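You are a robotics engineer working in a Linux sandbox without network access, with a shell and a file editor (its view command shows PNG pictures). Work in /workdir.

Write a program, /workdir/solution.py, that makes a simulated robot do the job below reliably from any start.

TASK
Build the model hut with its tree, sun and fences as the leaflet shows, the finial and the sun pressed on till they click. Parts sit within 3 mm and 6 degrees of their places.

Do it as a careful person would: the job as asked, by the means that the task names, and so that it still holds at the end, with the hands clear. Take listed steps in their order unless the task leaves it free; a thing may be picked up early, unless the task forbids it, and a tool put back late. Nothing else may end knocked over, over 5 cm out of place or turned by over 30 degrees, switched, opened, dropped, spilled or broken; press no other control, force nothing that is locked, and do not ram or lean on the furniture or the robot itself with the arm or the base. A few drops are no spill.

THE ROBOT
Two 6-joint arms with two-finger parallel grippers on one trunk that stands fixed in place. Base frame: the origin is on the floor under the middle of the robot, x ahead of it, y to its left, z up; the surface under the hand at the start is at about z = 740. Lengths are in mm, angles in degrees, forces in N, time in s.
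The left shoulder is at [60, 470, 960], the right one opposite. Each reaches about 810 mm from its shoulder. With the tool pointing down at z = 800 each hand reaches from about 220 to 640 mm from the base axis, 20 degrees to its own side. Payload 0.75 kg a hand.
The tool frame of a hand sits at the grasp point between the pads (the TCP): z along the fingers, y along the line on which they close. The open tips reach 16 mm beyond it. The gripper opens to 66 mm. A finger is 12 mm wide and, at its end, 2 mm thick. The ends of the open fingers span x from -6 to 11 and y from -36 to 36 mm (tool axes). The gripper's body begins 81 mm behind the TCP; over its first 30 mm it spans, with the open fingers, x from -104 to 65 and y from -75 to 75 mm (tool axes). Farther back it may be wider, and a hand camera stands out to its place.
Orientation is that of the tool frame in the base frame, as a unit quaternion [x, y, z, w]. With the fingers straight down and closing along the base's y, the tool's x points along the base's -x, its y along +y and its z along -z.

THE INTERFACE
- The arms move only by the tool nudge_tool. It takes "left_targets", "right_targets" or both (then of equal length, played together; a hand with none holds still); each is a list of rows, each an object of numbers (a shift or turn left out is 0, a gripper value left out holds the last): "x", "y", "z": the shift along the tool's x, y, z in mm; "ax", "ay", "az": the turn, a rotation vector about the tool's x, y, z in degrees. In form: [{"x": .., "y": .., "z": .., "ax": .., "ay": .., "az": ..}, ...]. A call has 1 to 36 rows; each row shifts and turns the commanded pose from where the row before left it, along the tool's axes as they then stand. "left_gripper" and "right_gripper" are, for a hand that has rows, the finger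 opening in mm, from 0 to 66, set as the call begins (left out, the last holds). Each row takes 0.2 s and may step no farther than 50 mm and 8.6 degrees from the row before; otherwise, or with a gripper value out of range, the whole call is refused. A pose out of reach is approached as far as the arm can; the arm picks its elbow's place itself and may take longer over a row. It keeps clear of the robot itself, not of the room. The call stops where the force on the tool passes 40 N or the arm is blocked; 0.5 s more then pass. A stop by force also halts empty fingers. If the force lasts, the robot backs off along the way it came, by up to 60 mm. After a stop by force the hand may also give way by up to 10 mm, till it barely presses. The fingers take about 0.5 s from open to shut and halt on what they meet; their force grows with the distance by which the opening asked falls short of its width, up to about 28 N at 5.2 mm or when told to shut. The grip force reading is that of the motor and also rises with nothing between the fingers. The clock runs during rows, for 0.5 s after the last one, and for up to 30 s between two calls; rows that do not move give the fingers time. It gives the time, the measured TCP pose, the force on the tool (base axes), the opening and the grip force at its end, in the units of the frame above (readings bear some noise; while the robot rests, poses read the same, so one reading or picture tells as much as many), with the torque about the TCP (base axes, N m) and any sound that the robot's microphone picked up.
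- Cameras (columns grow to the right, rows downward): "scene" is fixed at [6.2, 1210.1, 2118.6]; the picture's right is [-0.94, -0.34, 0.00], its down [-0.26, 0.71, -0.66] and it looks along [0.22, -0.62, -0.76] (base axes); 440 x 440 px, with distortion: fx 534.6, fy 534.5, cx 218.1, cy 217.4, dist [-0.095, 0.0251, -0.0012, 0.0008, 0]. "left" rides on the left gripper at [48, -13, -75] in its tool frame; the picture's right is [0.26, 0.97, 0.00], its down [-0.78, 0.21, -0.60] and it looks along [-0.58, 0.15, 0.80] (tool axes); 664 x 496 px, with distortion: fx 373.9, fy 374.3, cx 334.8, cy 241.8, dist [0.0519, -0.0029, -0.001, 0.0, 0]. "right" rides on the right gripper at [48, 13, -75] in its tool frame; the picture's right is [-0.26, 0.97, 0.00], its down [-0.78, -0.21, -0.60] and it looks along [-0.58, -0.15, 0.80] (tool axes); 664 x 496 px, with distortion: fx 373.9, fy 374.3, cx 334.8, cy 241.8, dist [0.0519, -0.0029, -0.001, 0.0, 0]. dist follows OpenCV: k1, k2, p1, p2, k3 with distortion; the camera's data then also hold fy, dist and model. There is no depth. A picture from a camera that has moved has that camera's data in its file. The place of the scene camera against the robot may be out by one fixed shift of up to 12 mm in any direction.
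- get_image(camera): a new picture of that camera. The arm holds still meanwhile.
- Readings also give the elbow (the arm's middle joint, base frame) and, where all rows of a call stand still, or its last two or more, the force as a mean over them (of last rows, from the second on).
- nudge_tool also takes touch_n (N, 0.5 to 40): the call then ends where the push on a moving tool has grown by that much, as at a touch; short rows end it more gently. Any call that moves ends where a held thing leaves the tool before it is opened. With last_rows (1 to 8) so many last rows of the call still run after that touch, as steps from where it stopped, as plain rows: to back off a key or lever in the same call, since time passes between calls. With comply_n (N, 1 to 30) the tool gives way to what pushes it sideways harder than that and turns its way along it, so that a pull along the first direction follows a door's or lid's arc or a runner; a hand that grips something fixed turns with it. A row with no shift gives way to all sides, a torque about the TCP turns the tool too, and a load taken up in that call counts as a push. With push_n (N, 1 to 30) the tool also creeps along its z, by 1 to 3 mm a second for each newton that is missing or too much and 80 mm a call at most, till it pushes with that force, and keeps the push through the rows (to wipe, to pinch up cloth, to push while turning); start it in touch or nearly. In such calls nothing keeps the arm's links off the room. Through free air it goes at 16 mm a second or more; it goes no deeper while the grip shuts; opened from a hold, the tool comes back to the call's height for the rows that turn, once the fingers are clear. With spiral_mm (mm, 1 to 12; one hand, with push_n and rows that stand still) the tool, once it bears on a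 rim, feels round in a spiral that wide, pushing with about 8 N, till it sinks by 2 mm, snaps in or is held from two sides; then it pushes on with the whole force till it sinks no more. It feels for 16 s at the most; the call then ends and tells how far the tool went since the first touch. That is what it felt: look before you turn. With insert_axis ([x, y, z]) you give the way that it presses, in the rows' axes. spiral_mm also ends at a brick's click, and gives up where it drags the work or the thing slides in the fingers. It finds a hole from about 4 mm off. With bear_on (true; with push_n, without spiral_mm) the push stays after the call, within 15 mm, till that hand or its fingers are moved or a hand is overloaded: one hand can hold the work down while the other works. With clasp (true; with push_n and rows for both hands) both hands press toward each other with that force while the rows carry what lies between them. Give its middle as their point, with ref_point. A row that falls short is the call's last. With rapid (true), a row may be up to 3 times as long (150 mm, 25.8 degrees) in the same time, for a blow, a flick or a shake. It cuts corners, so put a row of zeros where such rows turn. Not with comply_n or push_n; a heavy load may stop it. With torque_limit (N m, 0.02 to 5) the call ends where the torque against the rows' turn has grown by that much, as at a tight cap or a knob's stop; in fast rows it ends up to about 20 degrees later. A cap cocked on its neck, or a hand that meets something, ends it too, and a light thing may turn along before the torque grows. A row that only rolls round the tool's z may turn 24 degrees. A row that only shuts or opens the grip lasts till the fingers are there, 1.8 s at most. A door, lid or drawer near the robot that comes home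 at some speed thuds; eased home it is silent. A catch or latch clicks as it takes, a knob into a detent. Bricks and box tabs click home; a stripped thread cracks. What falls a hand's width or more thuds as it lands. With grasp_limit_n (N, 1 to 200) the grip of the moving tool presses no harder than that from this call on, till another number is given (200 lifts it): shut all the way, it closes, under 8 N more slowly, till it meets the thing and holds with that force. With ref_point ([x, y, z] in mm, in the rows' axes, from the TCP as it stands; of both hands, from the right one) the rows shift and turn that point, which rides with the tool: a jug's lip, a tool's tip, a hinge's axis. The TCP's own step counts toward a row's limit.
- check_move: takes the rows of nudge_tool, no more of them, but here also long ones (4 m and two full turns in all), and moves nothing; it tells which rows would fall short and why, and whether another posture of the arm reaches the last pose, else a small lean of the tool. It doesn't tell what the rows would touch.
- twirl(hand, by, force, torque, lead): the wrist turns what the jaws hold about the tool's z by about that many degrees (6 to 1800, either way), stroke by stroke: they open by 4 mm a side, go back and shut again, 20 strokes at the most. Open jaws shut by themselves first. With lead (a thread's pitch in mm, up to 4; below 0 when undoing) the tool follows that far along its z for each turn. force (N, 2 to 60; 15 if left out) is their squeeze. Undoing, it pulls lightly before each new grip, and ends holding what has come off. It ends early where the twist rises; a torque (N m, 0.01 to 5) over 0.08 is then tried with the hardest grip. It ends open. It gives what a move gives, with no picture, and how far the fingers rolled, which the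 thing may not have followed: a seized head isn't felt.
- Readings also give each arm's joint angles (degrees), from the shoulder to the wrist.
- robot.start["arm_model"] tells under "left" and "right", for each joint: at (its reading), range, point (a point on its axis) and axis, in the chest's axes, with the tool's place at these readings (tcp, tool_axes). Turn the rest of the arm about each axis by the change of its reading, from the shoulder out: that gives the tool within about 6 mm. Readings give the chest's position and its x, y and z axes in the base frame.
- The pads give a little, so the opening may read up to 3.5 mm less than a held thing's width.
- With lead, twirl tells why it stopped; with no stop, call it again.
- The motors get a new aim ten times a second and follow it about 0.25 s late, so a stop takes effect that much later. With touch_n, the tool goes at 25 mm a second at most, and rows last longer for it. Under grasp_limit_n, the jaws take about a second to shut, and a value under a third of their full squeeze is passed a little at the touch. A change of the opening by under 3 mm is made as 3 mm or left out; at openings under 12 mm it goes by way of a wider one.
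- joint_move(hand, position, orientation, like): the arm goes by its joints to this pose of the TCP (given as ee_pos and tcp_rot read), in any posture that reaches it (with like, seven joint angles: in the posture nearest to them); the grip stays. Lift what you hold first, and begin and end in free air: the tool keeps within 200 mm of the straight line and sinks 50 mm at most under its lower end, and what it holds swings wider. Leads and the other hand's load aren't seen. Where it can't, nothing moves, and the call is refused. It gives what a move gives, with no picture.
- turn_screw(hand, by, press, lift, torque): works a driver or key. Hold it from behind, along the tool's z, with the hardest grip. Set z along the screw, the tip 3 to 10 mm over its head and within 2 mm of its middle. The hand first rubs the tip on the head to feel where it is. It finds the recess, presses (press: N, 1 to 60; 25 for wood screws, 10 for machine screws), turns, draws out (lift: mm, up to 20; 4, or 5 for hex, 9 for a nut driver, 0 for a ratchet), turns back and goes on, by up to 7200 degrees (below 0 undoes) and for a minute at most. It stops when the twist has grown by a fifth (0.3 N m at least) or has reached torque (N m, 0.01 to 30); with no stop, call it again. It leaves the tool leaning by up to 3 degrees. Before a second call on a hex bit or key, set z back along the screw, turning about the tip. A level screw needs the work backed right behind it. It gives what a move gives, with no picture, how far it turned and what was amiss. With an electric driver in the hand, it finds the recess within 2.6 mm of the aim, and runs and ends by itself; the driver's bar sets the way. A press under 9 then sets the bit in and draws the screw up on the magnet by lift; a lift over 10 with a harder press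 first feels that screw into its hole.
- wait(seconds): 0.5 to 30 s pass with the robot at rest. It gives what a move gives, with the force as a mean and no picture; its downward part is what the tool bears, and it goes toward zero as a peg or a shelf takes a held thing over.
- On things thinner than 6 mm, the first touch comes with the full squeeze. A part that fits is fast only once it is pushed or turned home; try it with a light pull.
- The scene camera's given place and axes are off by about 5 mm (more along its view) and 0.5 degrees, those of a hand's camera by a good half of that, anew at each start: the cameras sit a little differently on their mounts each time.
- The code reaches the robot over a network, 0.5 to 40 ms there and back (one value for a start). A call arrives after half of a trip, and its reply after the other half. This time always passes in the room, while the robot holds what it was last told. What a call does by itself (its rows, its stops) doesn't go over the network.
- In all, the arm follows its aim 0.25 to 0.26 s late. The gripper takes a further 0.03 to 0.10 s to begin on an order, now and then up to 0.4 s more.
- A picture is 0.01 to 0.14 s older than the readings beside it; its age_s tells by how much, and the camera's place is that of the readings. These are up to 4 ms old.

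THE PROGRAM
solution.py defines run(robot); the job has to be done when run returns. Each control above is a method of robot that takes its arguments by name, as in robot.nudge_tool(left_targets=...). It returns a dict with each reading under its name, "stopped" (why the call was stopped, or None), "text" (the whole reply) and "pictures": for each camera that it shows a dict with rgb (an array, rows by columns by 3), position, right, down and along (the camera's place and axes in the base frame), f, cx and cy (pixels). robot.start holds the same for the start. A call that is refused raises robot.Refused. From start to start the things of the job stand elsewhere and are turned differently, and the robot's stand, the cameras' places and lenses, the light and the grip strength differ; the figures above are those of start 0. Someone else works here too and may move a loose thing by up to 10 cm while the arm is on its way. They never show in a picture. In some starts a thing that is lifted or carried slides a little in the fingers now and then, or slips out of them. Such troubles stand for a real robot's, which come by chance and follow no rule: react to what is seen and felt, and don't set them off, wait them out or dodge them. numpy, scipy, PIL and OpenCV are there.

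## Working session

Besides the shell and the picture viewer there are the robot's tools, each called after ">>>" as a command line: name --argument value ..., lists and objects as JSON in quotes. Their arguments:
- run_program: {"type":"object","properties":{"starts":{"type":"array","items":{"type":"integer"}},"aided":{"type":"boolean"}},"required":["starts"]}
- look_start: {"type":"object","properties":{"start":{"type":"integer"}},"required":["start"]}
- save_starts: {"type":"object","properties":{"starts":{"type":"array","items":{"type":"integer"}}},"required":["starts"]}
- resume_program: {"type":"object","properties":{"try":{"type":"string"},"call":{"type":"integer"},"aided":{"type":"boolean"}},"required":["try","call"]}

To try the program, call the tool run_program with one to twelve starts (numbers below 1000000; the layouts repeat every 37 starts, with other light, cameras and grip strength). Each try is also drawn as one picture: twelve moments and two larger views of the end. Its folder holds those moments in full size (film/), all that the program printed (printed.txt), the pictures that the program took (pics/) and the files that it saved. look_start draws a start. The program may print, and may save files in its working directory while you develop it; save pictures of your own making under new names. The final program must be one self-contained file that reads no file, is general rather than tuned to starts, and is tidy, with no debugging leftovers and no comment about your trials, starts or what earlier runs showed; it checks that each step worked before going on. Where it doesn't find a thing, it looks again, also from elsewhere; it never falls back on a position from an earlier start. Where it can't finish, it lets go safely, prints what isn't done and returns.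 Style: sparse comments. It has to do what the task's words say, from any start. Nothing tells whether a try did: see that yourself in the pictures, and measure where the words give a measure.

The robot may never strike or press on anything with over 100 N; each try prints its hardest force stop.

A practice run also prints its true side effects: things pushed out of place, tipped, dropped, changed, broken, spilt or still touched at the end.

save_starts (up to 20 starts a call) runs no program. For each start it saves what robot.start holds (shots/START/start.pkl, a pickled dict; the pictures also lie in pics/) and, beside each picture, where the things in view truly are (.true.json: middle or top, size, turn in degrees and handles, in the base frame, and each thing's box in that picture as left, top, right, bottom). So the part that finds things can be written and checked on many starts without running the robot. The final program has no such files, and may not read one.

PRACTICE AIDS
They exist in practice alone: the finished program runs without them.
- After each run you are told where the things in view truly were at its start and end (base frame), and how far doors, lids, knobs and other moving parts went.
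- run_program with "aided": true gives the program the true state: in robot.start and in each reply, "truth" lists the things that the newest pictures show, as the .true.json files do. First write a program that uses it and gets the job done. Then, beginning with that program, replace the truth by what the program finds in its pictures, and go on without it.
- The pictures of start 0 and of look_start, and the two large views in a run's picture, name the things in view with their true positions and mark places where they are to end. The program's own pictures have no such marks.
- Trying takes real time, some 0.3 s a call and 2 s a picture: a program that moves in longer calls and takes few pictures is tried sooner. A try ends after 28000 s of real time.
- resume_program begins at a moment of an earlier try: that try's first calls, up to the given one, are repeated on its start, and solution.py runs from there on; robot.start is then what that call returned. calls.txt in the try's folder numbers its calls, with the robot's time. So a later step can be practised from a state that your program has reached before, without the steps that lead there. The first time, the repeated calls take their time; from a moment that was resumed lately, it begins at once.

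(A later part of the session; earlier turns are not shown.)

```bash
cd /workdir; wc -l src/*.py; cat src/a_geom.py src/b_parts.py src/c_arm.py
```

```text
   234 src/a_geom.py
   131 src/b_parts.py
   252 src/c_arm.py
   454 src/d_vision.py
   163 src/d_weigh.py
   203 src/e_plan.py
   157 src/e_site.py
   170 src/f_look.py
   140 src/g_hand.py
   183 src/h_mate.py
    98 src/i_job.py
     0 src/t_all.py
    27 src/t_exp.py
    41 src/t_ins.py
    32 src/t_insp.py
    20 src/t_micro.py
     2 src/t_res.py
    33 src/t_survey.py
   124 src/z_debug.py
  2464 total
"""Builds the model hut. Lengths in mm, angles in degrees, poses as 4 x 4 matrices."""
import itertools
import math

import cv2
import numpy as np
from scipy.spatial import ConvexHull, cKDTree

DEG = math.pi / 180
EYE = np.eye(4)
UP = np.array([0.0, 0.0, 1.0])
DOWN = np.diag([-1.0, 1.0, -1.0])
TABLE = 740.0


class Trouble(Exception):
    pass


# ---------------------------------------------------------------- geometry

def rot(v):
    return cv2.Rodrigues(np.asarray(v, float) * DEG)[0]


def rotvec(R):
    return cv2.Rodrigues(np.ascontiguousarray(R))[0].ravel() / DEG


def rx(a):
    return rot((a, 0, 0))


def ry(a):
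    return rot((0, a, 0))


def rz(a):
    return rot((0, 0, a))


def frame(p=(0, 0, 0), R=None):
    T = EYE.copy()
    T[:3, 3] = p
    if R is not None:
        T[:3, :3] = R
    return T


def turn(R):
    return frame(R=R)


def inv(T):
    return frame(-T[:3, :3].T @ T[:3, 3], T[:3, :3].T)


def twist(v):
    return frame(v[:3], rot(v[3:]))


def untwist(T):
    return np.r_[T[:3, 3], rotvec(T[:3, :3])]


def carry(T, P):
    return np.asarray(P, float) @ T[:3, :3].T + T[:3, 3]


def raised(T, dz):
    return frame((0, 0, dz)) @ T


def blend(A, B, w):
    return A @ twist(w * untwist(inv(A) @ B))


def adjoint(T):
    x, y, z = T[:3, 3] * DEG
    A = np.zeros((6, 6))
    A[:3, :3] = A[3:, 3:] = T[:3, :3]
    A[:3, 3:] = np.array([[0, -z, y], [z, 0, -x], [-y, x, 0]]) @ T[:3, :3]
    return A


def norm(v):
    return np.linalg.norm(v, axis=-1)


def unit(v):
    return v / (np.linalg.norm(v, axis=-1, keepdims=True) + 1e-12)


def angle(a, b):
    return math.acos(np.clip(unit(a) @ unit(b), -1, 1)) / DEG


def heading(v):
    return math.atan2(v[1], v[0]) / DEG


def wrap(a):
    return (a + 180) % 360 - 180


def swing(a, b):
    """The shortest rotation that takes direction a to direction b."""
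    axis = np.cross(a, b)
    if norm(axis) < 1e-6:
        axis = np.cross(a, (0.6, 0.8, 0.01))
    return rot(unit(axis) * angle(a, b))


def rect(w, h, x=0, y=0):
    return np.array([[-w, -h], [w, -h], [w, h], [-w, h]]) / 2 + (x, y)


def span(x0, x1, y0, y1):
    return rect(x1 - x0, y1 - y0, (x0 + x1) / 2, (y0 + y1) / 2)


def circle(r, x=0, y=0, n=40):
    a = np.arange(n) * 2 * np.pi / n
    return np.c_[np.cos(a), np.sin(a)] * r + (x, y)


def level(poly, z):
    return np.c_[poly, np.full(len(poly), z)]


SMOOTH, CREASE, RIM = 0, 1, 2


class Shape:
    """Edges to look for in pictures, and convex blocks that hide and obstruct."""

    def __init__(self, colour, bevel=0.0):
        self.colour, self.bevel = colour, bevel
        self.edges = np.zeros((0, 14))
        self.blocks, self.corners = [], []
        self.cloud = np.zeros((0, 4))

    def add(self, A, B, N1, N2, kind, painted=True, T=EYE):
        n = len(A)
        N1, N2 = (np.broadcast_to(N, (n, 3)) @ T[:3, :3].T for N in (N1, N2))
        A, B = carry(T, A), carry(T, B)
        cuts = np.ceil(norm(B - A) / 40).astype(int)
        i = np.repeat(np.arange(n), cuts)
        k = np.arange(len(i)) - np.repeat(np.cumsum(cuts) - cuts, cuts)
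        step = (B - A)[i] / cuts[i, None]
        start = A[i] + k[:, None] * step
        rows = np.c_[start, start + step, N1[i], N2[i], np.broadcast_to(kind, n)[i], np.full(len(i), painted)]
        self.edges = np.vstack([self.edges, rows])
        return self

    def block(self, P):
        planes = np.unique(ConvexHull(P).equations.round(4), axis=0)
        middle = (P.min(0) + P.max(0)) / 2
        self.blocks.append((planes, middle, norm(P - middle).max()))
        self.corners.append(np.unique(P.round(2), axis=0))
        self.points = np.vstack(self.corners)
        self.middle = (self.points.min(0) + self.points.max(0)) / 2
        self.radius = norm(self.points - self.middle).max()
        grid = np.stack(np.meshgrid(*[np.linspace(a, b, int((b - a) / 14) + 2) for a, b in zip(P.min(0), P.max(0))]), -1).reshape(-1, 3)
        inside = (grid @ planes[:, :3].T + planes[:, 3]).max(1) < 0.1
        self.cloud = np.vstack([self.cloud, level(np.vstack([self.corners[-1], grid[inside]]), 0)])
        return self

    def outline(self, poly, z, up=1, hole=False, painted=True, T=EYE):
        A = level(poly, z)
        B = np.roll(A, -1, 0)
        side = unit(np.cross(B - A, -UP if hole else UP))
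        return self.add(A, B, up * UP, side, RIM if hole else CREASE, painted, T)

    def prism(self, poly, z0, z1, bottom=True, top=True, solid=True, T=EYE):
        if top:
            self.outline(poly, z1, T=T)
        if bottom:
            self.outline(poly, z0, -1, T=T)
        A, B = level(poly, z1), level(poly, z0)
        side = unit(np.cross(np.roll(A, -1, 0) - A, UP))
        before = np.roll(side, 1, 0)
        convex = np.cross(before, side)[:, 2] > 0
        self.add(A[convex], B[convex], before[convex], side[convex], CREASE, T=T)
        return self.block(carry(T, np.r_[A, B])) if solid else self

    def plate(self, outlines, pieces, thickness=6):
        """An upright plate; openings run clockwise, and the convex pieces make up its bulk."""
        upright = turn(rx(90))
        for poly in outlines:
            self.prism(np.array(poly, float), -thickness / 2, thickness / 2, solid=False, T=upright)
        for poly in pieces:
            self.block(carry(upright, np.r_[level(poly, -thickness / 2), level(poly, thickness / 2)]))
        return self

    def lathe(self, profile, sharp=(), painted=True):
        profile = np.array(profile, float)
        n = 96 if profile[:, 0].max() > 40 else 48
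        ring = circle(1, n=n)
        between = unit(ring + np.roll(ring, -1, 0))
        V = np.array([level(ring * r, z) for r, z in profile])
        slope = unit(np.diff(profile, axis=0))
        N = np.array([level(between * dz, -dr) for dr, dz in slope])
        for k in range(len(slope)):
            if abs(slope[k, 1]) > 1e-6:
                self.add(V[k], V[k + 1], N[k], np.roll(N[k], 1, 0), SMOOTH, painted)
            if k:
                self.add(V[k], np.roll(V[k], -1, 0), N[k], N[k - 1], CREASE if k in sharp else SMOOTH, painted)
        return self.block(V[:, ::n // 24].reshape(-1, 3))

    def hides(self, eye, P):
        out = np.zeros(len(P), bool)
        length = norm(P - eye)
        D = (P - eye) / length[:, None]
        for planes, middle, radius in self.blocks:
            t = D @ (middle - eye)
            i = np.flatnonzero(((middle - eye) @ (middle - eye) - t * t < radius ** 2) & (t - radius < length))
            if len(i):
                rate = D[i] @ planes[:, :3].T
                t = -(planes[:, :3] @ eye + planes[:, 3] + 0.3) / np.where(np.abs(rate) < 1e-9, 1e-9, rate)
                enter, leave = np.where(rate < 0, t, -1e9).max(1), np.where(rate >= 0, t, 1e9).min(1)
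                out[i] |= (enter < leave) & (enter < length[i] - 1) & (leave > 0)
        return out

    def distance(self, balls, within=40):
        """Least gap between the shape and balls given as rows of x, y, z, radius."""
        least = within
        for planes, middle, radius in self.blocks:
            near = balls[norm(balls[:, :3] - middle) - balls[:, 3] < radius + least]
            if len(near):
                least = min(least, ((near[:, :3] @ planes[:, :3].T + planes[:, 3]).max(1) - near[:, 3]).min())
        return least


# ---------------------------------------------------------------- the kit

HUT = np.array([-22.0, 18.0])
POLE_AT, TREE_AT = (-128, 72), (108, 40)


def cap(r, z0, z1, n=6):
    centre = (z1 ** 2 - r ** 2 - z0 ** 2) / (2 * (z1 - z0))
    radius = math.hypot(r, z0 - centre)
    a = np.linspace(math.asin((z0 - centre) / radius), np.pi / 2, n)
    return list(np.c_[radius * np.cos(a), centre + radius * np.sin(a)])


def peg(r, z0, z1, bevel=1.0):
    return [(r, z0), (r, z1 - bevel), (r - bevel, z1), (0, z1)]


def lawn_shape():
    shape = Shape('lawn').prism(rect(300, 200), -26, 0, bottom=False)
    for a in (-1, 1):
        for b in (-1, 1):
            shape.outline(rect(20.8, 20.8, *(HUT + (42 * a, 42 * b))), 0, hole=True)
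        shape.outline(rect(62.8, 6.8, HUT[0] + 56 * a, -80), 0, hole=True)
    shape.outline(circle(6.4, *POLE_AT), 0, hole=True).outline(circle(9.4, *TREE_AT), 0, hole=True)
    path = np.array([(21.3, -98.2), (12.7, -60.3), (10.3, -27.9)])
    return shape.outline(np.r_[path, path[::-1] * (-1, 1)] + (HUT[0], 0), 0.2)


def post_shape():
    h, g, d = 10, 3.6, 4.9
    outline = [(-h, -h), (-g, -h), (-g, -d), (g, -d), (g, -h), (h, -h), (h, -g), (d, -g), (d, g), (h, g), (h, h), (-h, h)]
    return Shape('brown', 0.4).prism(np.array(outline), 12, 82, bottom=False).prism(rect(2 * h, 2 * h), 0, 12, top=False)


def wall_shape(half=0, sill=0, lintel=0, w=36.4, h=69.3, t=6, bevel=1.0):
    outlines, pieces = [span(-w, w, 0, h)], [span(-w, w, lintel, h)]
    if half:
        pieces += [span(-w, -half, 0, h), span(half, w, 0, h)]
        opening = span(-half, half, sill, lintel)[[0, 3, 2, 1]]
        if sill:
            outlines.append(opening)
            pieces.append(span(-w, w, 0, sill))
        else:
            outlines = [np.r_[opening, outlines[0][[1, 2, 3, 0]]]]
    return Shape('yellow', bevel).plate(outlines, pieces, t)


def fence_shape():
    pickets = [np.array([(5.5, 14), (5.5, 39.5), (0, 45), (-5.5, 39.5), (-5.5, 14)]) + (x, 0) for x in (25.5, 8.5, -8.5, -25.5)]
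    outline = np.vstack([[(-31, 0), (31, 0)], np.vstack(pickets)[1:-1]])
    return Shape('white', 0.3).plate([outline], pickets + [span(-31, 31, 0, 14), span(-31, 31, 29, 34)])


def turned(colour, profile, sharp=(), bore=0):
    shape = Shape(colour).lathe(profile, sharp)
    return shape.outline(circle(bore), 0, -1, hole=True) if bore else shape


class Kind:
    """turns: how many ways round it looks the same (0 for all); holds: height, direction and width of each grip;
    seen: the support that a picture must give it; hollow: only its hole tells which way up it lies."""

    def __init__(self, name, shape, turns, holds=(), seen=0.55, hollow=False):
        self.name, self.shape, self.turns, self.holds, self.seen, self.hollow = name, shape, turns, holds, seen, hollow
        self.spins = [turn(rz(a)) for a in range(0, 360, 360 // turns if turns else 15)]


LEAFLET = Shape('white').block(np.vstack([level(rect(200, 440, 98), 0), level(rect(50, 440, 173), 262)]))
WALL_HOLDS = [(52, 0, 6), (60, 0, 6)]
LAWN = Kind('lawn', lawn_shape(), 1, seen=0.72)
TRAY = Kind('tray', Shape('wood').prism(rect(300, 250), -18, 0, bottom=False), 2)
POST = Kind('post', post_shape(), 1, [(z, a, 20) for z in (50, 62, 72) for a in (0, 90, 180, 270)])
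PLAIN_WALL = Kind('plain wall', wall_shape(), 2, WALL_HOLDS)
DOOR_WALL = Kind('door wall', wall_shape(12, 0, 41.5), 2, WALL_HOLDS[1:])
WINDOW_WALL = Kind('window wall', wall_shape(13.2, 20.6, 48.2), 2, WALL_HOLDS[1:])
FENCE = Kind('fence', fence_shape(), 2, [(30, 0, 6, x) for x in (-8.5, 8.5)] + [(35, 0, 6, x) for x in (-25.5, 25.5)] + [(31, 90, 62)])
LARGE_ROOF = Kind('large roof', turned('red', [(0, 0), (76, 0), (71.4, 20.5), (0, 20.5)], (1, 2)).lathe(peg(18.4, 20.5, 36.5), (2,))
                  .lathe([(0, -7.5), (38.5, -7.5), (38.5, 0)], (1,)),
                  0, [(34.5, 0, 37)])
MEDIUM_ROOF = Kind('medium roof', turned('red', [(0, 0), (70.1, 0), (70.6, 1.3), (52.4, 22.8), (0, 22.8)], (1, 3), 18.7)
                   .lathe(peg(11.65, 22.8, 37.1), (2,)), 0, [(35, 0, 23)])
SMALL_ROOF = Kind('small roof', turned('red', [(0, 0), (51.2, 0), (51.5, 1), (47.1, 5), (40.5, 10), (32.3, 14), (23, 17), (10, 19.5), (0, 20)], (1,), 12.4)
                  .lathe(peg(6.2, 19.5, 34.9), (2,)), 0, [(33, 0, 12)])
FINIAL = Kind('finial', turned('cream', [(0, 0), (10.8, 0), (12, 0.9), (12, 13.9), (7.6, 22), (0, 27)], (1,), 6.7),
              0, [(15, 0, 24)], hollow=True)
POLE = Kind('pole', turned('blue', [(0, 0), (5.4, 0), (6, 0.6), (6, 139), (0, 139)], (3,)).lathe(peg(3.5, 139, 151), painted=False),
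            0, [(70, 0, 12), (95, 0, 12), (120, 0, 12)])
TRUNK = Kind('trunk', turned('brown', [(0, 0), (8.4, 0), (9, 0.6), (9, 74.2), (0, 74.2)], (3,)).lathe(peg(5, 74.2, 111), painted=False),
             0, [(55, 0, 18), (65, 0, 18)])
LARGE_CROWN = Kind('large crown', turned('leaf', [(0, 0), (19, 0), (26.4, 2), (27.8, 8), (27.8, 14), (26.7, 20.7), (5.8, 22), (0, 22)], (5,), 5.3)
                   .outline(circle(5.3), 22, hole=True), 0, [(14, 0, 55)])
SMALL_CROWN = Kind('small crown', turned('leaf', [(0, 0), (17, 0), (20, 1.7), (21, 4.5), (21, 13.5), (17.2, 21.7), (8.1, 26.6), (0, 27.3)], (), 5.35),
                   0, [(13, 0, 42)], hollow=True)
SUN = Kind('sun', turned('orange', [(0, 0)] + cap(10.5, 0, 30.3, 14), (1,), 3.9), 0, [(13.3, 0, 34)], hollow=True)

# Where the kit's trays keep each part: kind, tray, place on the tray, yaw.
PACKING = ([(POST, 'left', (-108, y, -10), 0) for y in (-84, -28, 28, 84)]
           + [(PLAIN_WALL, 'left', (105, y, -10), 90) for y in (-55, 55)]
           + [(DOOR_WALL, 'left', (30, 55, -10), 90), (WINDOW_WALL, 'left', (30, -55, -10), 90)]
           + [(FENCE, 'left', (-42, y, -10), 90) for y in (-55, 55)]
           + [(POLE, 'left', (67.5, 0, -12), 0), (SUN, 'left', (-4, 0, 0), 0),
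              (LARGE_ROOF, 'right', (74.6, 46.6, 0), 0), (MEDIUM_ROOF, 'right', (-79.9, 54.6, 0), 0),
              (SMALL_ROOF, 'right', (-97.4, -73.4, 0), 0), (FINIAL, 'right', (-7.6, -51.7, 0), 0),
              (TRUNK, 'right', (-7.6, -99.9, -12), 0), (LARGE_CROWN, 'right', (50.5, -87.9, 0), 0),
              (SMALL_CROWN, 'right', (110, -88, 0), 0)])


class Seat:
    """A part's place on the lawn. depth: how far it slides in; on: the seats that carry it;
    half and tilt: the half size of the face that goes first, and how to tip it along x and y so that one corner leads."""

    def __init__(self, kind, at, z, yaw, depth, half, tilt, on=()):
        self.kind, self.T, self.depth, self.on = kind, frame((*at, z), rz(yaw)), depth, on
        self.half, self.tilt = np.broadcast_to(half, 2), np.broadcast_to(tilt, 2)
        self.over_peg = len(on) == 1
        self.clicks = kind in (FINIAL, SUN)


# In the order of the leaflet's steps.
SEATS = ([Seat(POST, HUT + at, -12, yaw, 12, 10, 7) for at, yaw in (((-42, 42), 0), ((42, 42), -90), ((-42, -42), 90), ((42, -42), 180))]
         + [Seat(kind, HUT + at, 0, yaw, 70, (36.4, 3), (3.5, 0), on) for kind, at, yaw, on in (
             (PLAIN_WALL, (0, 42), 0, (0, 1)), (PLAIN_WALL, (-42, 0), 90, (0, 2)),
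             (DOOR_WALL, (0, -42), 0, (2, 3)), (WINDOW_WALL, (42, 0), 90, (1, 3)))]
         + [Seat(LARGE_ROOF, HUT, 70, 0, 6.8, 38.5, 0, (4, 5, 6, 7)),
            Seat(MEDIUM_ROOF, HUT, 90.5, 0, 16, 18.4, 0, (8,)),
            Seat(SMALL_ROOF, HUT, 113.3, 0, 14.3, 11.7, 0, (9,)),
            Seat(FINIAL, HUT, 132.5, 0, 15.7, 6.2, 0, (10,)),
            Seat(POLE, POLE_AT, -12, 0, 12, 6, 10), Seat(TRUNK, TREE_AT, -12, 0, 12, 9, 9),
            Seat(LARGE_CROWN, TREE_AT, 62.2, 0, 36.8, 5, 0, (13,)), Seat(SMALL_CROWN, TREE_AT, 84.2, 0, 14.8, 5, 0, (13,)),
            Seat(SUN, POLE_AT, 127, 0, 12, 3.5, 0, (12,))]
         + [Seat(FENCE, (HUT[0] + x, -80), -10, 0, 10, (31, 3), (2.5, 12)) for x in (56, -56)])
# ---------------------------------------------------------------- arms

LINKS = [((0, 0, 0), 2), ((0, 0, 0), 1), ((59.55, 0, 300), 1), ((0, 0, 300), 2), ((0, 0, 0), 1), ((0, 0, 0), 2)]
HAND_LENGTH = 199.75
JOINT_LOW = np.array([-150, -60, 18, -165, 12, -171])
JOINT_HIGH = np.array([150, 67, 165, 165, 121, 171])
STRETCH = 594
# Friction lets a joint rest anywhere in a band round its command.
BAND = np.array([0.33, 2.0, 0.85, 0.28, 0.45, 0.33])
BAND_MIDDLE = np.array([0, 0.5, 0, 0, 0.15, 0])
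STIFFNESS = np.array([150, 265, 227, 78, 37, 10]) * DEG
OFFSET, SAG, BASE, TIP, DRIFT, MOUNT = (slice(*s) for s in ((0, 6), (6, 10), (10, 16), (16, 22), (22, 28), (28, 34)))
ARM_SIGMA = np.r_[[2.5] * 6, 0.1, 0.2, 0.8, 0.8, [6] * 3, [0.5] * 3, [0.4] * 3, [0.2] * 3,
                  [0.3] * 3, [0.1] * 3, [2.6] * 3, [0.35] * 3]
FINGER_TIP = 16.41


def chain(shoulder, q):
    T, out = frame(shoulder), []
    for (offset, axis), a in zip(LINKS, q):
        c, s = math.cos(a * DEG), math.sin(a * DEG)
        T = T @ frame(offset, ((c, -s, 0), (s, c, 0), (0, 0, 1)) if axis == 2 else ((c, 0, s), (0, 1, 0), (-s, 0, c)))
        out.append(T)
    return out + [T @ frame((0, 0, HAND_LENGTH))]


def solve(shoulder, T):
    x, y, z = T[:3, 3] - HAND_LENGTH * T[:3, 2] - shoulder
    r = math.hypot(x, y)
    bend = math.acos(min(1, max(-1, (r * r + z * z - 305.85 ** 2 - 300 ** 2) / (2 * 305.85 * 300))))
    lean = math.atan2(r, z) - math.atan2(300 * math.sin(bend), 305.85 + 300 * math.cos(bend))
    waist = math.atan2(y, x)
    c, s, cp, sp = math.cos(waist), math.sin(waist), math.cos(lean + bend), math.sin(lean + bend)
    W = np.array([[c * cp, s * cp, -sp], [-s, c, 0], [c * sp, s * sp, cp]]) @ T[:3, :3]
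    wrist = math.atan2(W[1, 2], W[0, 2]), math.acos(min(1, max(-1, W[2, 2]))), math.atan2(W[2, 1], -W[2, 0])
    return np.array([waist, lean, bend, *wrist]) / DEG + (0, -11.227, 11.227, 0, 0, 0)


def joint_twists(links):
    axes = np.array([T[:3, axis] for T, (_, axis) in zip(links, LINKS)])
    return np.c_[np.cross([T[:3, 3] for T in links[:6]], axes) * DEG, axes].T


def weight_torques(links):
    masses = [(1.0, links[2][:3, 3], 1), (0.8, links[3][:3, 3], 2), (0.6, carry(links[6], (0, 0, -110)), 4)]
    J = joint_twists(links) / DEG
    return np.array([sum(-0.01 * m * (J[2, j] + np.cross(J[3:, j], p * DEG)[2]) for m, p, last in masses if j <= last)
                     for j in range(1, 5)])


def finger_section(depth):
    """Extent in x and y of a finger, measured from its pad, this far behind its tip."""
    knuckle = np.interp(depth, (42, 56, 72, 82), (0, 8, 5, 0))
    return (max(-1.35 - 0.359 * depth, -27), min(8.33 + 0.207 * depth + knuckle, 28), min(2.69 + 0.415 * depth, 24))


def finger_shape(side):
    shape = Shape('black')

    def at(x, y, depth):
        return np.array([[x, side * y, FINGER_TIP - depth]])

    lines = [(at(9.16, 4.35, 4), at(15.78, 17.63, 36), (0.5, 0.5 * side, 0.7)),
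             (at(6.8, 0, 0), at(0.15, 0, 0), (0, -0.7 * side, 0.7)),
             (at(-2.79, 0.4, 4), at(-22.89, 5.94, 60), (-0.7, -0.7 * side, 0))]
    facing = np.array([9, 0, -9])
    for A, B, outward in lines:
        shape.add(A, B, outward + facing, outward - facing, SMOOTH)
    for depths in ((-0.6, 42), (42, 56, 75)):
        corners = []
        for d in depths:
            x0, x1, thick = finger_section(d)
            corners += [at(x, y, d) for x in (x0 - 0.8, x1 + 0.8) for y in (0.1 * d - 0.2, thick + 0.8)]
        shape.block(np.vstack(corners))
    return shape


def finger_balls():
    balls = []
    for d in (1, 4, 8, 13, 19, 26, 34, 43, 53, 64, 76, 88):
        x0, x1, thick = finger_section(d)
        r = min(thick / 2, 5)
        for x in np.linspace(x0 + r, x1 - r, 3 if d < 30 else 5):
            balls += [(x, y, FINGER_TIP - d, r) for y in ((r,) if d < 10 else (r + 0.05 * d, thick - r))]
    return np.array(balls)


PALM = (Shape('black').block(np.vstack([level(rect(56, 160), z) for z in (-62, -200)]))
        .block(np.vstack([level(rect(46, 50, 52), z) for z in (-60, -105)])))
FINGERS = {side: finger_shape(side) for side in (-1, 1)}
FINGER_BALLS = finger_balls()
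BODY_BALLS = np.array([(x, y, z, 12) for x in (-13, 13) for y in np.linspace(-65, 65, 10) for z in (-92, -110)]
                      + [(54, y, -84, 15) for y in (-13, 13)] + [(34, 0, -94, 14), (-45, 0, -122, 20)]
                      + [(-82, y, z, 24) for y in (-10, 10) for z in (-112, -130)]
                      + [(0, 0, z, 38) for z in (-135, -165, -200)], float) + (0, 0, 0, 4)


def hand_balls(gap):
    finger = FINGER_BALLS + (0, gap / 2, 0, 0)
    return np.vstack([finger, finger * (1, -1, 1, 1), BODY_BALLS])


def moved(T, balls):
    return np.c_[carry(T, balls[:, :3]), balls[:, 3]]


class Arm:
    """One arm: its readings, its command, and the model that turns readings into the true pose."""

    def __init__(self, side, robot, at):
        self.side, self.robot, self.at = side, robot, at
        self.sign = 1 if side == 'left' else -1
        self.shoulder = np.array([60.0, 470 * self.sign, 960])
        self.par = np.zeros(len(ARM_SIGMA))
        self.note(robot.start)
        self.command = self.reading
        self.mount = inv(self.reading) @ camera_pose(robot.start['pictures'][side])
        self.band_middle, self.band_side = BAND_MIDDLE.copy(), np.zeros(6)
        self.seen_from, self.held, self.held_width, self.opening, self.other = self.q, None, 0, 66, None
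        self.balance, self.taken_from = np.ones(3, np.float32), None

    def note(self, reply):
        x, y, z, w = unit(np.array(reply[self.side + '_tcp_rot'], float))
        self.reading = frame(reply[self.side + '_ee_pos'],
                             rot(unit(np.array([x, y, z])) * 2 * math.atan2(math.hypot(x, y, z), w) / DEG))
        self.q = solve(self.shoulder, self.reading)
        self.gap = reply[self.side + '_finger_gap']
        self.reply = reply

    def base(self):
        return frame(self.shoulder) @ twist(self.par[BASE]) @ frame(-self.shoulder)

    def error(self, q):
        load = weight_torques(chain(self.shoulder, q))
        return self.par[OFFSET] + np.r_[0, self.par[SAG] * load, 0], load

    def pose(self, q=None):
        q = self.q if q is None else q
        return self.base() @ chain(self.shoulder, q + self.error(q)[0])[6] @ twist(self.par[TIP] + self.par[DRIFT])

    def jacobian(self, size, q=None):
        q = self.q if q is None else q
        error, load = self.error(q)
        links = chain(self.shoulder, q + error)
        J = np.zeros((6, len(self.par)))
        J[:, OFFSET] = adjoint(self.base()) @ joint_twists(links)
        J[:, SAG] = J[:, 1:5] * load
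        J[:, BASE] = adjoint(frame(self.shoulder))
        J[:, TIP] = J[:, DRIFT] = adjoint(self.base() @ links[6])
        full = np.zeros((6, size))
        full[:, self.at] = J
        return full

    def eye(self):
        return self.mount @ twist(self.par[MOUNT])

    def joints(self, T, exact=True):
        """Joint readings that put the tool truly at T, or None where it is out of reach."""
        T = inv(self.base()) @ T @ inv(twist(self.par[TIP] + self.par[DRIFT]))
        if norm(T[:3, 3] - HAND_LENGTH * T[:3, 2] - self.shoulder) > STRETCH + 7 * exact:
            return None
        true = solve(self.shoulder, T)
        q = true - self.par[OFFSET]
        if exact:
            q = true - self.error(q)[0]
        return q if (q > JOINT_LOW - 2 * exact).all() and (q < JOINT_HIGH + 2 * exact).all() else None

    def balls(self, q=None, gap=None):
        q = self.q if q is None else q
        links = chain(self.shoulder, q + self.par[OFFSET])
        forearm = np.linspace(links[2][:3, 3], links[3][:3, 3], 6)
        return np.vstack([moved(self.base() @ links[6], hand_balls(self.gap if gap is None else gap)), level(forearm, 45)])

    def laden_balls(self, q=None, gap=None):
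        balls = self.balls(q, gap)
        return np.vstack([balls, moved(self.pose(q) @ self.held.T, self.held.shape.cloud)]) if self.held else balls

    def shapes(self):
        T = self.pose()
        return [(FINGERS[side], T @ frame((0, side * self.gap / 2, 0))) for side in (-1, 1)] + [(PALM, T)]

    def send(self, poses, gap=None, rest=0, **options):
        rows, last = [], self.command
        for T in poses:
            step = untwist(inv(last) @ T)
            n = int(max(norm(step[:3]) / 49, norm(step[3:]) / 8.5)) + 1
            for A, B in itertools.pairwise([blend(last, T, k / n) for k in range(n + 1)]):
                rows.append(dict(zip(('x', 'y', 'z', 'ax', 'ay', 'az'), map(float, untwist(inv(A) @ B)))))
            last = T
        rows += [{'x': 0.0}] * rest
        if gap is not None:
            self.opening = options[self.side + '_gripper'] = float(np.clip(gap, 0, 66))
        for k in range(0, len(rows), 36):
            self.note(self.robot.nudge_tool(**{self.side + '_targets': rows[k:k + 36]}, **options))
            self.other.note(self.reply)
            if self.reply['stopped'] or 'out of reach' in self.reply['text']:
                self.command, self.band_side = self.reading, np.zeros(6)
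                return False
        self.command = last
        return True

    def lead_for(self, force):
        """How far the commands must lead the joints for the tool to push with this force."""
        links = chain(self.shoulder, self.q)
        return (adjoint(frame(-links[6][:3, 3])) @ joint_twists(links))[:3].T @ force / DEG / 1000 / STIFFNESS

    def follow(self, path, lead=None, **options):
        """Goes through joint positions, leading each joint across its friction band; lead is for moves in touch."""
        poses, q = [], self.q
        for target in path:
            self.band_side = np.clip(self.band_side + (target - q) / 0.06, -1, 1)
            q = target
            aim = q - self.band_middle + self.band_side * BAND / 2 + (0 if lead is None else lead)
            aim[2] = max(aim[2], 16)
            poses.append(chain(self.shoulder, aim)[6])
        done = self.send(poses, **options)
        if done and lead is None:
            self.band_middle = np.clip(self.band_middle + 0.7 * (self.q - q), BAND_MIDDLE - 2, BAND_MIDDLE + 2)
        return done

    def trace(self, poses, **options):
        path = [self.joints(T) for T in poses]
        if path[-1] is None:
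            raise Trouble('out of reach')
        return self.follow([q for q in path if q is not None], **options)

    def line(self, T, step=12, **options):
        A = self.pose()
        way = untwist(inv(A) @ T)
        n = int(max(norm(way[:3]) / step, norm(way[3:]) / 5)) + 1
        return self.trace([blend(A, T, k / n) for k in range(1, n + 1)], **options)

    def sweep(self, stations, **options):
        path, q = [], self.q
        for target in stations:
            way = untwist(inv(chain(self.shoulder, q)[6]) @ chain(self.shoulder, target)[6])
            pace = 28 if self.held else 36
            n = int(max(norm(way[:3]) / pace, norm(way[3:]) / 7, np.abs(target - q).max() / 7.5)) + 2
            shares = np.cumsum(np.r_[0.5, np.ones(n - 1), 0.4])
            path += [q + (target - q) * w for w in shares / shares[-1]]
            q = target
        return self.follow(path, **options)

    def grip(self, gap, rest=3):
        return self.send([], gap, rest)


def camera_pose(picture):
    U, _, V = np.linalg.svd(np.c_[picture['right'], picture['down'], picture['along']])
    return frame(picture['position'], U @ V)
```

```bash
cd /workdir; cat src/e_plan.py src/e_site.py
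```

```text
# ---------------------------------------------------------------- planning

PAD = np.array([2.5, 0, 7.0])
LIFT = np.array([0, -1, 0, 0, 1.0, 0])
LIFTS = [(0, 0), (0, 6), (6, 0), (6, 6), (0, 13), (13, 0), (13, 13), (22, 22), (32, 32)]
WAYS_OUT = [UP] + [rz(bearing) @ ry(-steep)[:, 0] for steep in (50, 10) for bearing in range(0, 360, 45)]
ROBOT_STAND = Shape('black').block(np.vstack([level(rect(500, 1400, -50), z) for z in (0, 840)]))


class Obstacles:
    """All that one arm has to keep clear of."""

    def __init__(self, world, arm, ignore=(), moved_to=None, floor=TABLE, alone=False):
        self.floor = floor
        things = [(b.shape, (moved_to or {}).get(b, b.pose())) for b in world.known() if b not in ignore]
        things.append((ROBOT_STAND, EYE))
        if world.leaflet:
            things.append(world.leaflet)
        self.things = [(shape, inv(T)) for shape, T in things]
        self.spheres = np.array([(*carry(T, shape.middle), shape.radius) for shape, T in things])
        self.other = np.zeros((0, 4)) if alone else arm.other.balls()[::3] + (0, 0, 0, 25)

    def gap(self, balls, within=25):
        least = min(within, (balls[:, 2] - balls[:, 3]).min() - self.floor)
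        low, high = (balls[:, :3] - balls[:, 3:]).min(0), (balls[:, :3] + balls[:, 3:]).max(0)

        def near(spheres):
            return norm(spheres[:, :3] - np.clip(spheres[:, :3], low, high)) - spheres[:, 3] < least

        for k in np.flatnonzero(near(self.spheres)):
            shape, back = self.things[k]
            least = shape.distance(moved(back, balls), least)
        other = self.other[near(self.other)]
        if len(other):
            least = min(least, (norm(balls[:, None, :3] - other[:, :3]) - balls[:, 3:] - other[:, 3]).min())
        return least


def strain(arm, T):
    """How awkward a tool pose is for the arm; infinite where it is out of reach."""
    q = arm.joints(T, exact=False)
    if q is None:
        return np.inf
    room = np.minimum(q - JOINT_LOW, JOINT_HIGH - q)
    return (np.square(np.maximum(0, 1 - room / (20, 15, 30, 40, 22, 25))) @ (3, 3, 3, 2, 3, 3)
            + (q[3] / 120) ** 2 + (q[5] / 300) ** 2)


def route(world, arm, goal, gap):
    """Joint stations that take the arm and its load to the goal, higher and higher until the way is free; None if it never is."""
    obstacles, rng = Obstacles(world, arm, [arm.held], floor=TABLE + 45), np.random.default_rng(0)

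    def balls(q):
        return arm.laden_balls(q, gap)

    def room(q):
        return obstacles.gap(balls(q))

    def way_out(q):
        path = [q]
        while len(path) < 12 and room(path[-1]) < 22:
            steps = [(arm.joints(frame(10 * way) @ arm.pose(path[-1])), way[2]) for way in WAYS_OUT]
            q = max(((room(q) + rise, q) for q, rise in steps if q is not None), key=lambda s: s[0], default=(0, None))[1]
            if q is None or room(q) < room(path[-1]) - 0.3:
                break
            path.append(q)
        return path

    def link(start, end, detours):
        ends = [(balls(q)[:, :3], room(q)) for q in (start, end)]

        def free(q):
            B = balls(q)
            return obstacles.gap(B) >= min(22, *(least - 1.5 + 0.2 * norm(B[:, :3] - P).min() for P, least in ends))

        for k, (first, last) in enumerate(LIFTS + list(rng.choice((0, 4, 8, 14), (detours, 2)))):
            detour = [(start + end) / 2 + 16 * LIFT + rng.normal(0, (12, 10, 20, 25, 15, 25))] * (k >= len(LIFTS))
            stations = [start + first * LIFT] * bool(first) + detour + [end + last * LIFT] * bool(last)
            stations = [np.clip(q, JOINT_LOW, JOINT_HIGH) for q in stations] + [end]
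            if all(free(q) for a, b in itertools.pairwise([start] + stations)
                   for q in np.linspace(a, b, int(norm(balls(a) - balls(b)).max() / 14) + 3)[1:]):
                return stations
        return None

    direct = link(arm.q, goal, 0)
    if direct:
        return direct
    out, back = way_out(arm.q), way_out(goal)[::-1]
    between = link(out[-1], back[0], 60)
    return between and out[1:] + between + back[1:]


def viewpoint(world, arm, target, distance, wish, ignore=(), reserved=()):
    """Joints that aim the camera at a point; wish gives the cost of each direction to look from."""
    gaze = unit(np.array([-0.52, 0.14 * arm.sign, 0.84]))
    shapes = [(b.shape, b.pose()) for b in world.known() if b not in ignore and b is not arm.held] + arm.other.shapes()
    shapes = [(shape, inv(T)) for shape, T in shapes if norm(carry(T, shape.middle) - target) < shape.radius + distance]
    around = target + 10 * np.array([(0, 0, 0), (1, 0, 0), (-1, 0, 0), (0, 1, 0), (0, -1, 0)])
    options = []
    for steep, count in ((90, 1), (72, 6), (55, 12), (40, 12), (25, 18), (12, 18)):
        for bearing in np.arange(count) * 360 / count:
            way = rz(bearing) @ ry(-steep)[:, 0]
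            cost, eye = wish(way), target + distance * way
            if cost > 20:
                continue
            cost += 4 * np.any([shape.hides(carry(back, eye), carry(back, around)) for shape, back in shapes] or [[0]], 0).mean()
            for roll in range(0, 360, 30):
                R = rot(way * roll) @ swing(gaze, -way)
                if R[2, 2] < -0.15:
                    T = frame(eye - R @ arm.mount[:3, 3], R)
                    options.append((cost + 0.5 * strain(arm, T) + norm(rotvec(arm.reading[:3, :3].T @ R)) / 300, T))
    obstacles = Obstacles(world, arm, [arm.held])
    obstacles.other = np.vstack([obstacles.other, *reserved])
    for cost, T in sorted(options, key=lambda o: o[0])[:200]:
        q = arm.joints(T) if cost < 50 else None
        if q is not None and obstacles.gap(arm.balls(q, 66)) > 22 and T[2, 3] > TABLE + 85:
            return q
    return None


def backwards(T):
    """The way up that keeps the open fingers beside what lies between them."""
    return unit(UP - T[2, 1] * T[:3, 1])


class Grasp:
    """A tool pose in a part's frame, with the spins of the part that suit taking and placing it."""

    def __init__(self, tool, width, cost):
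        self.tool, self.width, self.cost = tool, width, cost
        self.arm = self.goal = self.start = self.end = self.open_start = self.open_end = None


def grasps(kind, lying=False):
    """A part that lies flat leaves room for the fingertips alone."""
    for height, direction, width, *aside in kind.holds:
        for lean, short in itertools.product(range(-170, 181, 10), (0, 5, 9) if lying else (0,)):
            tool = frame((sum(aside), 0, height), rz(direction) @ ry(-lean) @ DOWN) @ frame(-PAD - (0, 0, short))
            yield Grasp(tool, width, (height - kind.holds[0][0]) / 30 + ((lean - 5) / (35 if lean > 0 else 22)) ** 2 * (abs(lean) < 70)
                        + 6 * (abs(lean) >= 70) + short / 2)


def clear_height(shape, pose, T):
    """How far the tool at T must go back to have its tips above the shape."""
    return max(15, carry(pose, shape.points)[:, 2].max() - carry(T, (2.5, 0, FINGER_TIP))[2] + 14)


def hand_room(obstacles, arm, T, width, rise):
    """The best opening at T and on the way up from it, and what its lack of room costs."""
    ways = [arm.joints(frame(backwards(T) * h) @ T) for h in (0, 0.3 * rise, 0.65 * rise, rise)]
    best = (np.inf, None)
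    if all(q is not None for q in ways):
        for spare in (16, 10, 6):
            opening, room = min(66, width + spare), 7
            for q in ways:
                room = obstacles.gap(arm.balls(q, opening) - (0, 0, -1.5, 0), room)
                if room < 1.2:
                    break
            else:
                best = min(best, (3 / room + 3 / spare, opening))
                if room > 3:
                    break
    return best


def plan_move(world, part, start, goal, depth=0):
    """The grasp that best takes a part from one pose to another, or None."""
    kind, options = part.kind, []
    for arm in world.arms:
        for grasp in grasps(kind, abs(start[2, 2]) < 0.6):
            ends = []
            for pose, rise in ((start, 45), (goal, depth + 20)):
                tools = [(pose @ spin @ grasp.tool, spin) for spin in kind.spins]
                costs = [(max(strain(arm, T), strain(arm, raised(T, rise))) + 6 * T[2, 1] ** 2, spin)
                         for T, spin in tools if T[2, 2] < -0.42 and abs(T[2, 1]) < 0.75]
                ends.append(sorted((c for c in costs if c[0] < np.inf), key=lambda c: c[0]))
                if not ends[-1]:
                    break
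            else:
                options.append((grasp.cost + ends[0][0][0] + ends[1][0][0], arm, grasp, ends))
    rooms = {arm: [Obstacles(world, arm, moved_to={part: T}, alone=True) for T in (start, goal)] for arm in world.arms}
    best = None
    for bound, arm, grasp, ends in sorted(options, key=lambda o: o[0]):
        if best and bound + 1.4 > best.cost:
            break
        chosen = []
        for obstacles, pose, spins in zip(rooms[arm], (start, goal), ends):
            choice = (np.inf,)
            for cost, spin in spins:
                if cost + 0.7 < choice[0]:
                    T = pose @ spin @ grasp.tool
                    tight, opening = hand_room(obstacles, arm, T, grasp.width, clear_height(part.shape, pose, T))
                    choice = min(choice, (cost + tight, spin, opening), key=lambda c: c[0])
            if choice[0] == np.inf:
                break
            chosen.append(choice)
        else:
            grasp.cost += chosen[0][0] + chosen[1][0]
            grasp.goal = goal
            grasp.arm, (_, grasp.start, grasp.open_start), (_, grasp.end, grasp.open_end) = arm, *chosen
            if best is None or grasp.cost < best.cost:
                best = grasp
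    return best


# ---------------------------------------------------------------- where to build

def wrist_places(k):
    """Where the wrist can be, in the lawn's frame, while a part goes into seat k, and what each of these grasps costs."""
    seat, rows = SEATS[k], []
    built = [(s.kind.shape, inv(s.T)) for s in SEATS[:k + 1]]
    for grasp in grasps(seat.kind):
        hand = hand_balls(min(66, grasp.width + 8))
        for spin in seat.kind.spins if grasp.cost < 3 else ():
            T = seat.T @ spin @ grasp.tool
            balls = moved(T, hand)
            if balls[:, 2].min() > 3 and all(shape.distance(moved(back, balls), 2) > 1.2 for shape, back in built):
                rows.append((*carry(raised(T, seat.depth + 20), (0, 0, -HAND_LENGTH)), grasp.cost))
    return np.array(rows)


def site_costs(world, sites):
    """How awkward the building is with the lawn at each x, y and yaw."""
    total = np.zeros(len(sites))
    c, s = np.cos(sites[:, 2:] * DEG), np.sin(sites[:, 2:] * DEG)
    for k, seat in enumerate(SEATS):
        x, y, z, grasp_cost = wrist_places(k).T
        tray = next(entry[1] for entry in PACKING if entry[0] is seat.kind)
        passing = {POST: 4, FENCE: 2.5, TRUNK: 2.5, POLE: 5}.get(seat.kind, 12 if seat.kind.turns else 1.2)
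        costs = []
        for arm in world.arms:
            reach = np.sqrt((sites[:, :1] + c * x - s * y - arm.shoulder[0]) ** 2 + (sites[:, 1:2] + s * x + c * y - arm.shoulder[1]) ** 2
                            + (world.lawn.T[2, 3] + z - arm.shoulder[2]) ** 2)
            cost = grasp_cost + np.square(np.maximum(0, reach - 540) / 35) + 15 * (reach > STRETCH - 6)
            costs.append(cost.min(1) + passing * (arm.side != tray))
        total += np.min(costs, 0)
    return total


def slide_poses(start, goal):
    way = untwist(inv(start) @ goal)
    n = int(max(norm(way[:3]) / 12, norm(way[3:]) / 4)) + 1
    return [blend(start, goal, k / n) for k in range(n + 1)]


def slide_length(start, goal):
    return norm(untwist(inv(start) @ goal) * (1, 1, 0, 0, 0, 2))


def choose_site(world):
    """The pose to slide the lawn to."""
    start = world.lawn.pose()
    shifts = np.mgrid[-200:21:10, -140:141:10, -45:46:7.5].reshape(3, -1).T
    sites = shifts + (*start[:2, 3], heading(start[:3, 0]))
    front = min(carry(tray.pose(), tray.shape.points)[:, 0].min() for tray in world.trays.values())
    front = min(front - 40, carry(start, LAWN.shape.points)[:, 0].min() - 1)
    kept = sites[:, 0] - np.abs(150 * np.cos(sites[:, 2] * DEG)) - np.abs(100 * np.sin(sites[:, 2] * DEG)) > front
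    shifts, sites = shifts[kept], sites[kept]
    costs = site_costs(world, sites) + norm(shifts[:, :2]) / 100 + np.abs(shifts[:, 2]) / 15 + shifts.any(1)
    corners = rect(300, 200)
    rim = np.vstack([np.linspace(a, b, 20) for a, b in zip(corners, np.roll(corners, 1, 0))])
    rim = level(np.vstack([level(rim, z) for z in (-20, -10, 0)]), 0)
    obstacles = Obstacles(world, world.arms[0], [world.lawn], floor=0, alone=True)
    need = min(14, obstacles.gap(moved(start, rim)) - 1)
    for k in np.argsort(costs):
        goal = frame((*sites[k, :2], start[2, 3]), rz(sites[k, 2]))
        if all(obstacles.gap(moved(T, rim)) > need for T in slide_poses(goal, start)):
            return goal
    return start


def lawn_grip(world, goal):
    """The arm, its pose in the lawn's frame with a finger in each of two sockets, and how far it can slide the lawn."""
    poses, options = slide_poses(world.lawn.pose(), goal), []
    for arm in world.arms:
        obstacles = Obstacles(world, arm, [world.lawn], alone=True)
        for rib, spin, lean in itertools.product(range(0, 360, 90), (90, -90), range(-24, 25, 8)):
            tool = frame((*HUT, -3), rz(rib)) @ frame((0, 42, 0), rz(spin) @ ry(-lean) @ DOWN) @ frame((-2.7, 0, 4 - FINGER_TIP))
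            strains = []
            for T in [raised(poses[0], 40)] + poses:
                strains.append(strain(arm, T @ tool))
                if strains[-1] > 4 or obstacles.gap(moved(T @ tool, hand_balls(66))) < 8:
                    strains.pop()
                    break
            if len(strains) > min(3, len(poses)):
                cost = max(strains) + (lean / 16) ** 2 + 10 * (len(poses) + 1 - len(strains)) / len(poses)
                options.append((cost, arm, tool, poses[len(strains) - 2]))
    return min(options, key=lambda o: o[0])[1:] if options else None


# ---------------------------------------------------------------- passing parts on

def resting_poses(world, part, arms):
    """Upright poses on level places with room for a part, within easy reach of these arms."""
    kind, cloud = part.kind, part.shape.cloud[:, :3]
    front = min(carry(tray.pose(), tray.shape.points)[:, 0].min() for tray in world.trays.values())
    grid = np.mgrid[front + 10:600:10, -480:481:10].reshape(2, -1).T
    cost = np.max([np.abs(norm(grid - arm.shoulder[:2]) - 420) for arm in arms], 0)
    bottom = cloud[:, 2].min()
    foot = cloud[(cloud[:, 2] < bottom + 0.1) & (norm(cloud[:, :2]) < (40 if kind.turns else 28))]
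    rims = LAWN.shape.edges[LAWN.shape.edges[:, 12] == RIM]
    holes = [carry(world.lawn.pose(), np.vstack(np.linspace(rims[:, :3], rims[:, 3:6], 6)))] * bool(kind.turns or norm(foot[:, :2]).max() < 15)
    holes += [carry(world.trays[tray].pose() @ frame(at, rz(yaw)), other.shape.cloud[other.shape.cloud[:, 2] < 1, :3])
              for other, tray, at, yaw in PACKING if at[2] or other is LARGE_ROOF]
    holes = cKDTree(np.vstack(holes)[:, :2])
    foot, body = (np.vstack([P + step for step in level(circle(r, n=8), 0)]) for P, r in ((foot, 16 if kind is SUN else 7), (part.shape.points, 14)))
    obstacles = Obstacles(world, arms[0], [part, *world.boards], floor=0, alone=True)
    yaws = range(0, 180, 45) if kind.turns == 2 else (0, 45) if kind.turns else (0,)
    poses = []
    for place, yaw in itertools.product(grid[np.argsort(cost)], yaws):
        T = frame((*place, 0), rz(yaw))
        if any(norm(untwist(inv(T) @ other) * (1, 1, 0, 0, 0, 1)) < 35 for other in poses):
            continue
        ground = ground_height(world, carry(T, foot)).min()
        T = raised(T, ground - bottom)
        if (ground_height(world, carry(T, body)).max() == ground and holes.query(carry(T, foot)[:, :2])[0].min() > 5
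                and obstacles.gap(moved(T, part.shape.cloud)) > 16):
            poses.append(T)
            if len(poses) == 16 + 6 * len(yaws):
                break
    return poses


def cradle_poses(world, part):
    """Poses of a round part laid on its side in the mouth of an empty pocket."""
    height, _, width = part.kind.holds[0]
    others = Obstacles(world, world.arms[0], [part, *world.boards], floor=0, alone=True)
    poses = []
    for kind, tray, at, _ in PACKING:
        mouth = world.trays[tray].pose() @ frame((*at[:2], math.sqrt(width ** 2 / 4 - 100)))
        if kind in (POST, TRUNK) and others.gap(np.array([[*mouth[:3, 3], width / 2]])) > 8 and norm(mouth[:3, 3] - part.middle()) > 30:
            step = 90 if kind is POST and part.kind is not SUN else 45
            poses += [mouth @ turn(rz(yaw) @ ry(92)) @ frame((0, 0, -height)) for yaw in range(0, 360, step)]
    return poses


def plan_leg(world, part, goal, depth, rested=0):
    """The next move of a part: to the goal itself, or to a rest from which it gets there better."""
    start = part.pose()
    tilt = angle(start[:3, 2], UP)
    best = None if part.kind is SUN and tilt > 5 else plan_move(world, part, start, goal, depth)
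    least = best.cost if best else np.inf
    detour = 2.5 + 3 * rested + 10 * (part.shape.colour == 'yellow')
    if least < detour + 3:
        return best
    ends = [plan_move(world, part, T, T, depth) for T in (goal, start)]
    if ends[0] is None:
        return None
    routes = [(rest, goal, depth) for rest in resting_poses(world, part, [end.arm for end in ends if end])]
    if tilt > 45 and part.kind in (SUN, SMALL_CROWN):
        cradles = [(rest, frame(rest[:3, 3]), 0) for rest in cradle_poses(world, part)]
        routes = cradles if tilt > 125 else routes + cradles
    for k, (rest, end, depth) in enumerate(routes):
        if k >= 3 and least < detour + 4 + k / 2:
            break
        first = plan_move(world, part, start, rest)
        second = first and first.cost + detour < least and plan_move(world, part, rest, end, depth)
        if second and max(first.cost, second.cost) + detour < least:
            best, least = first, max(first.cost, second.cost) + detour
    return best
```

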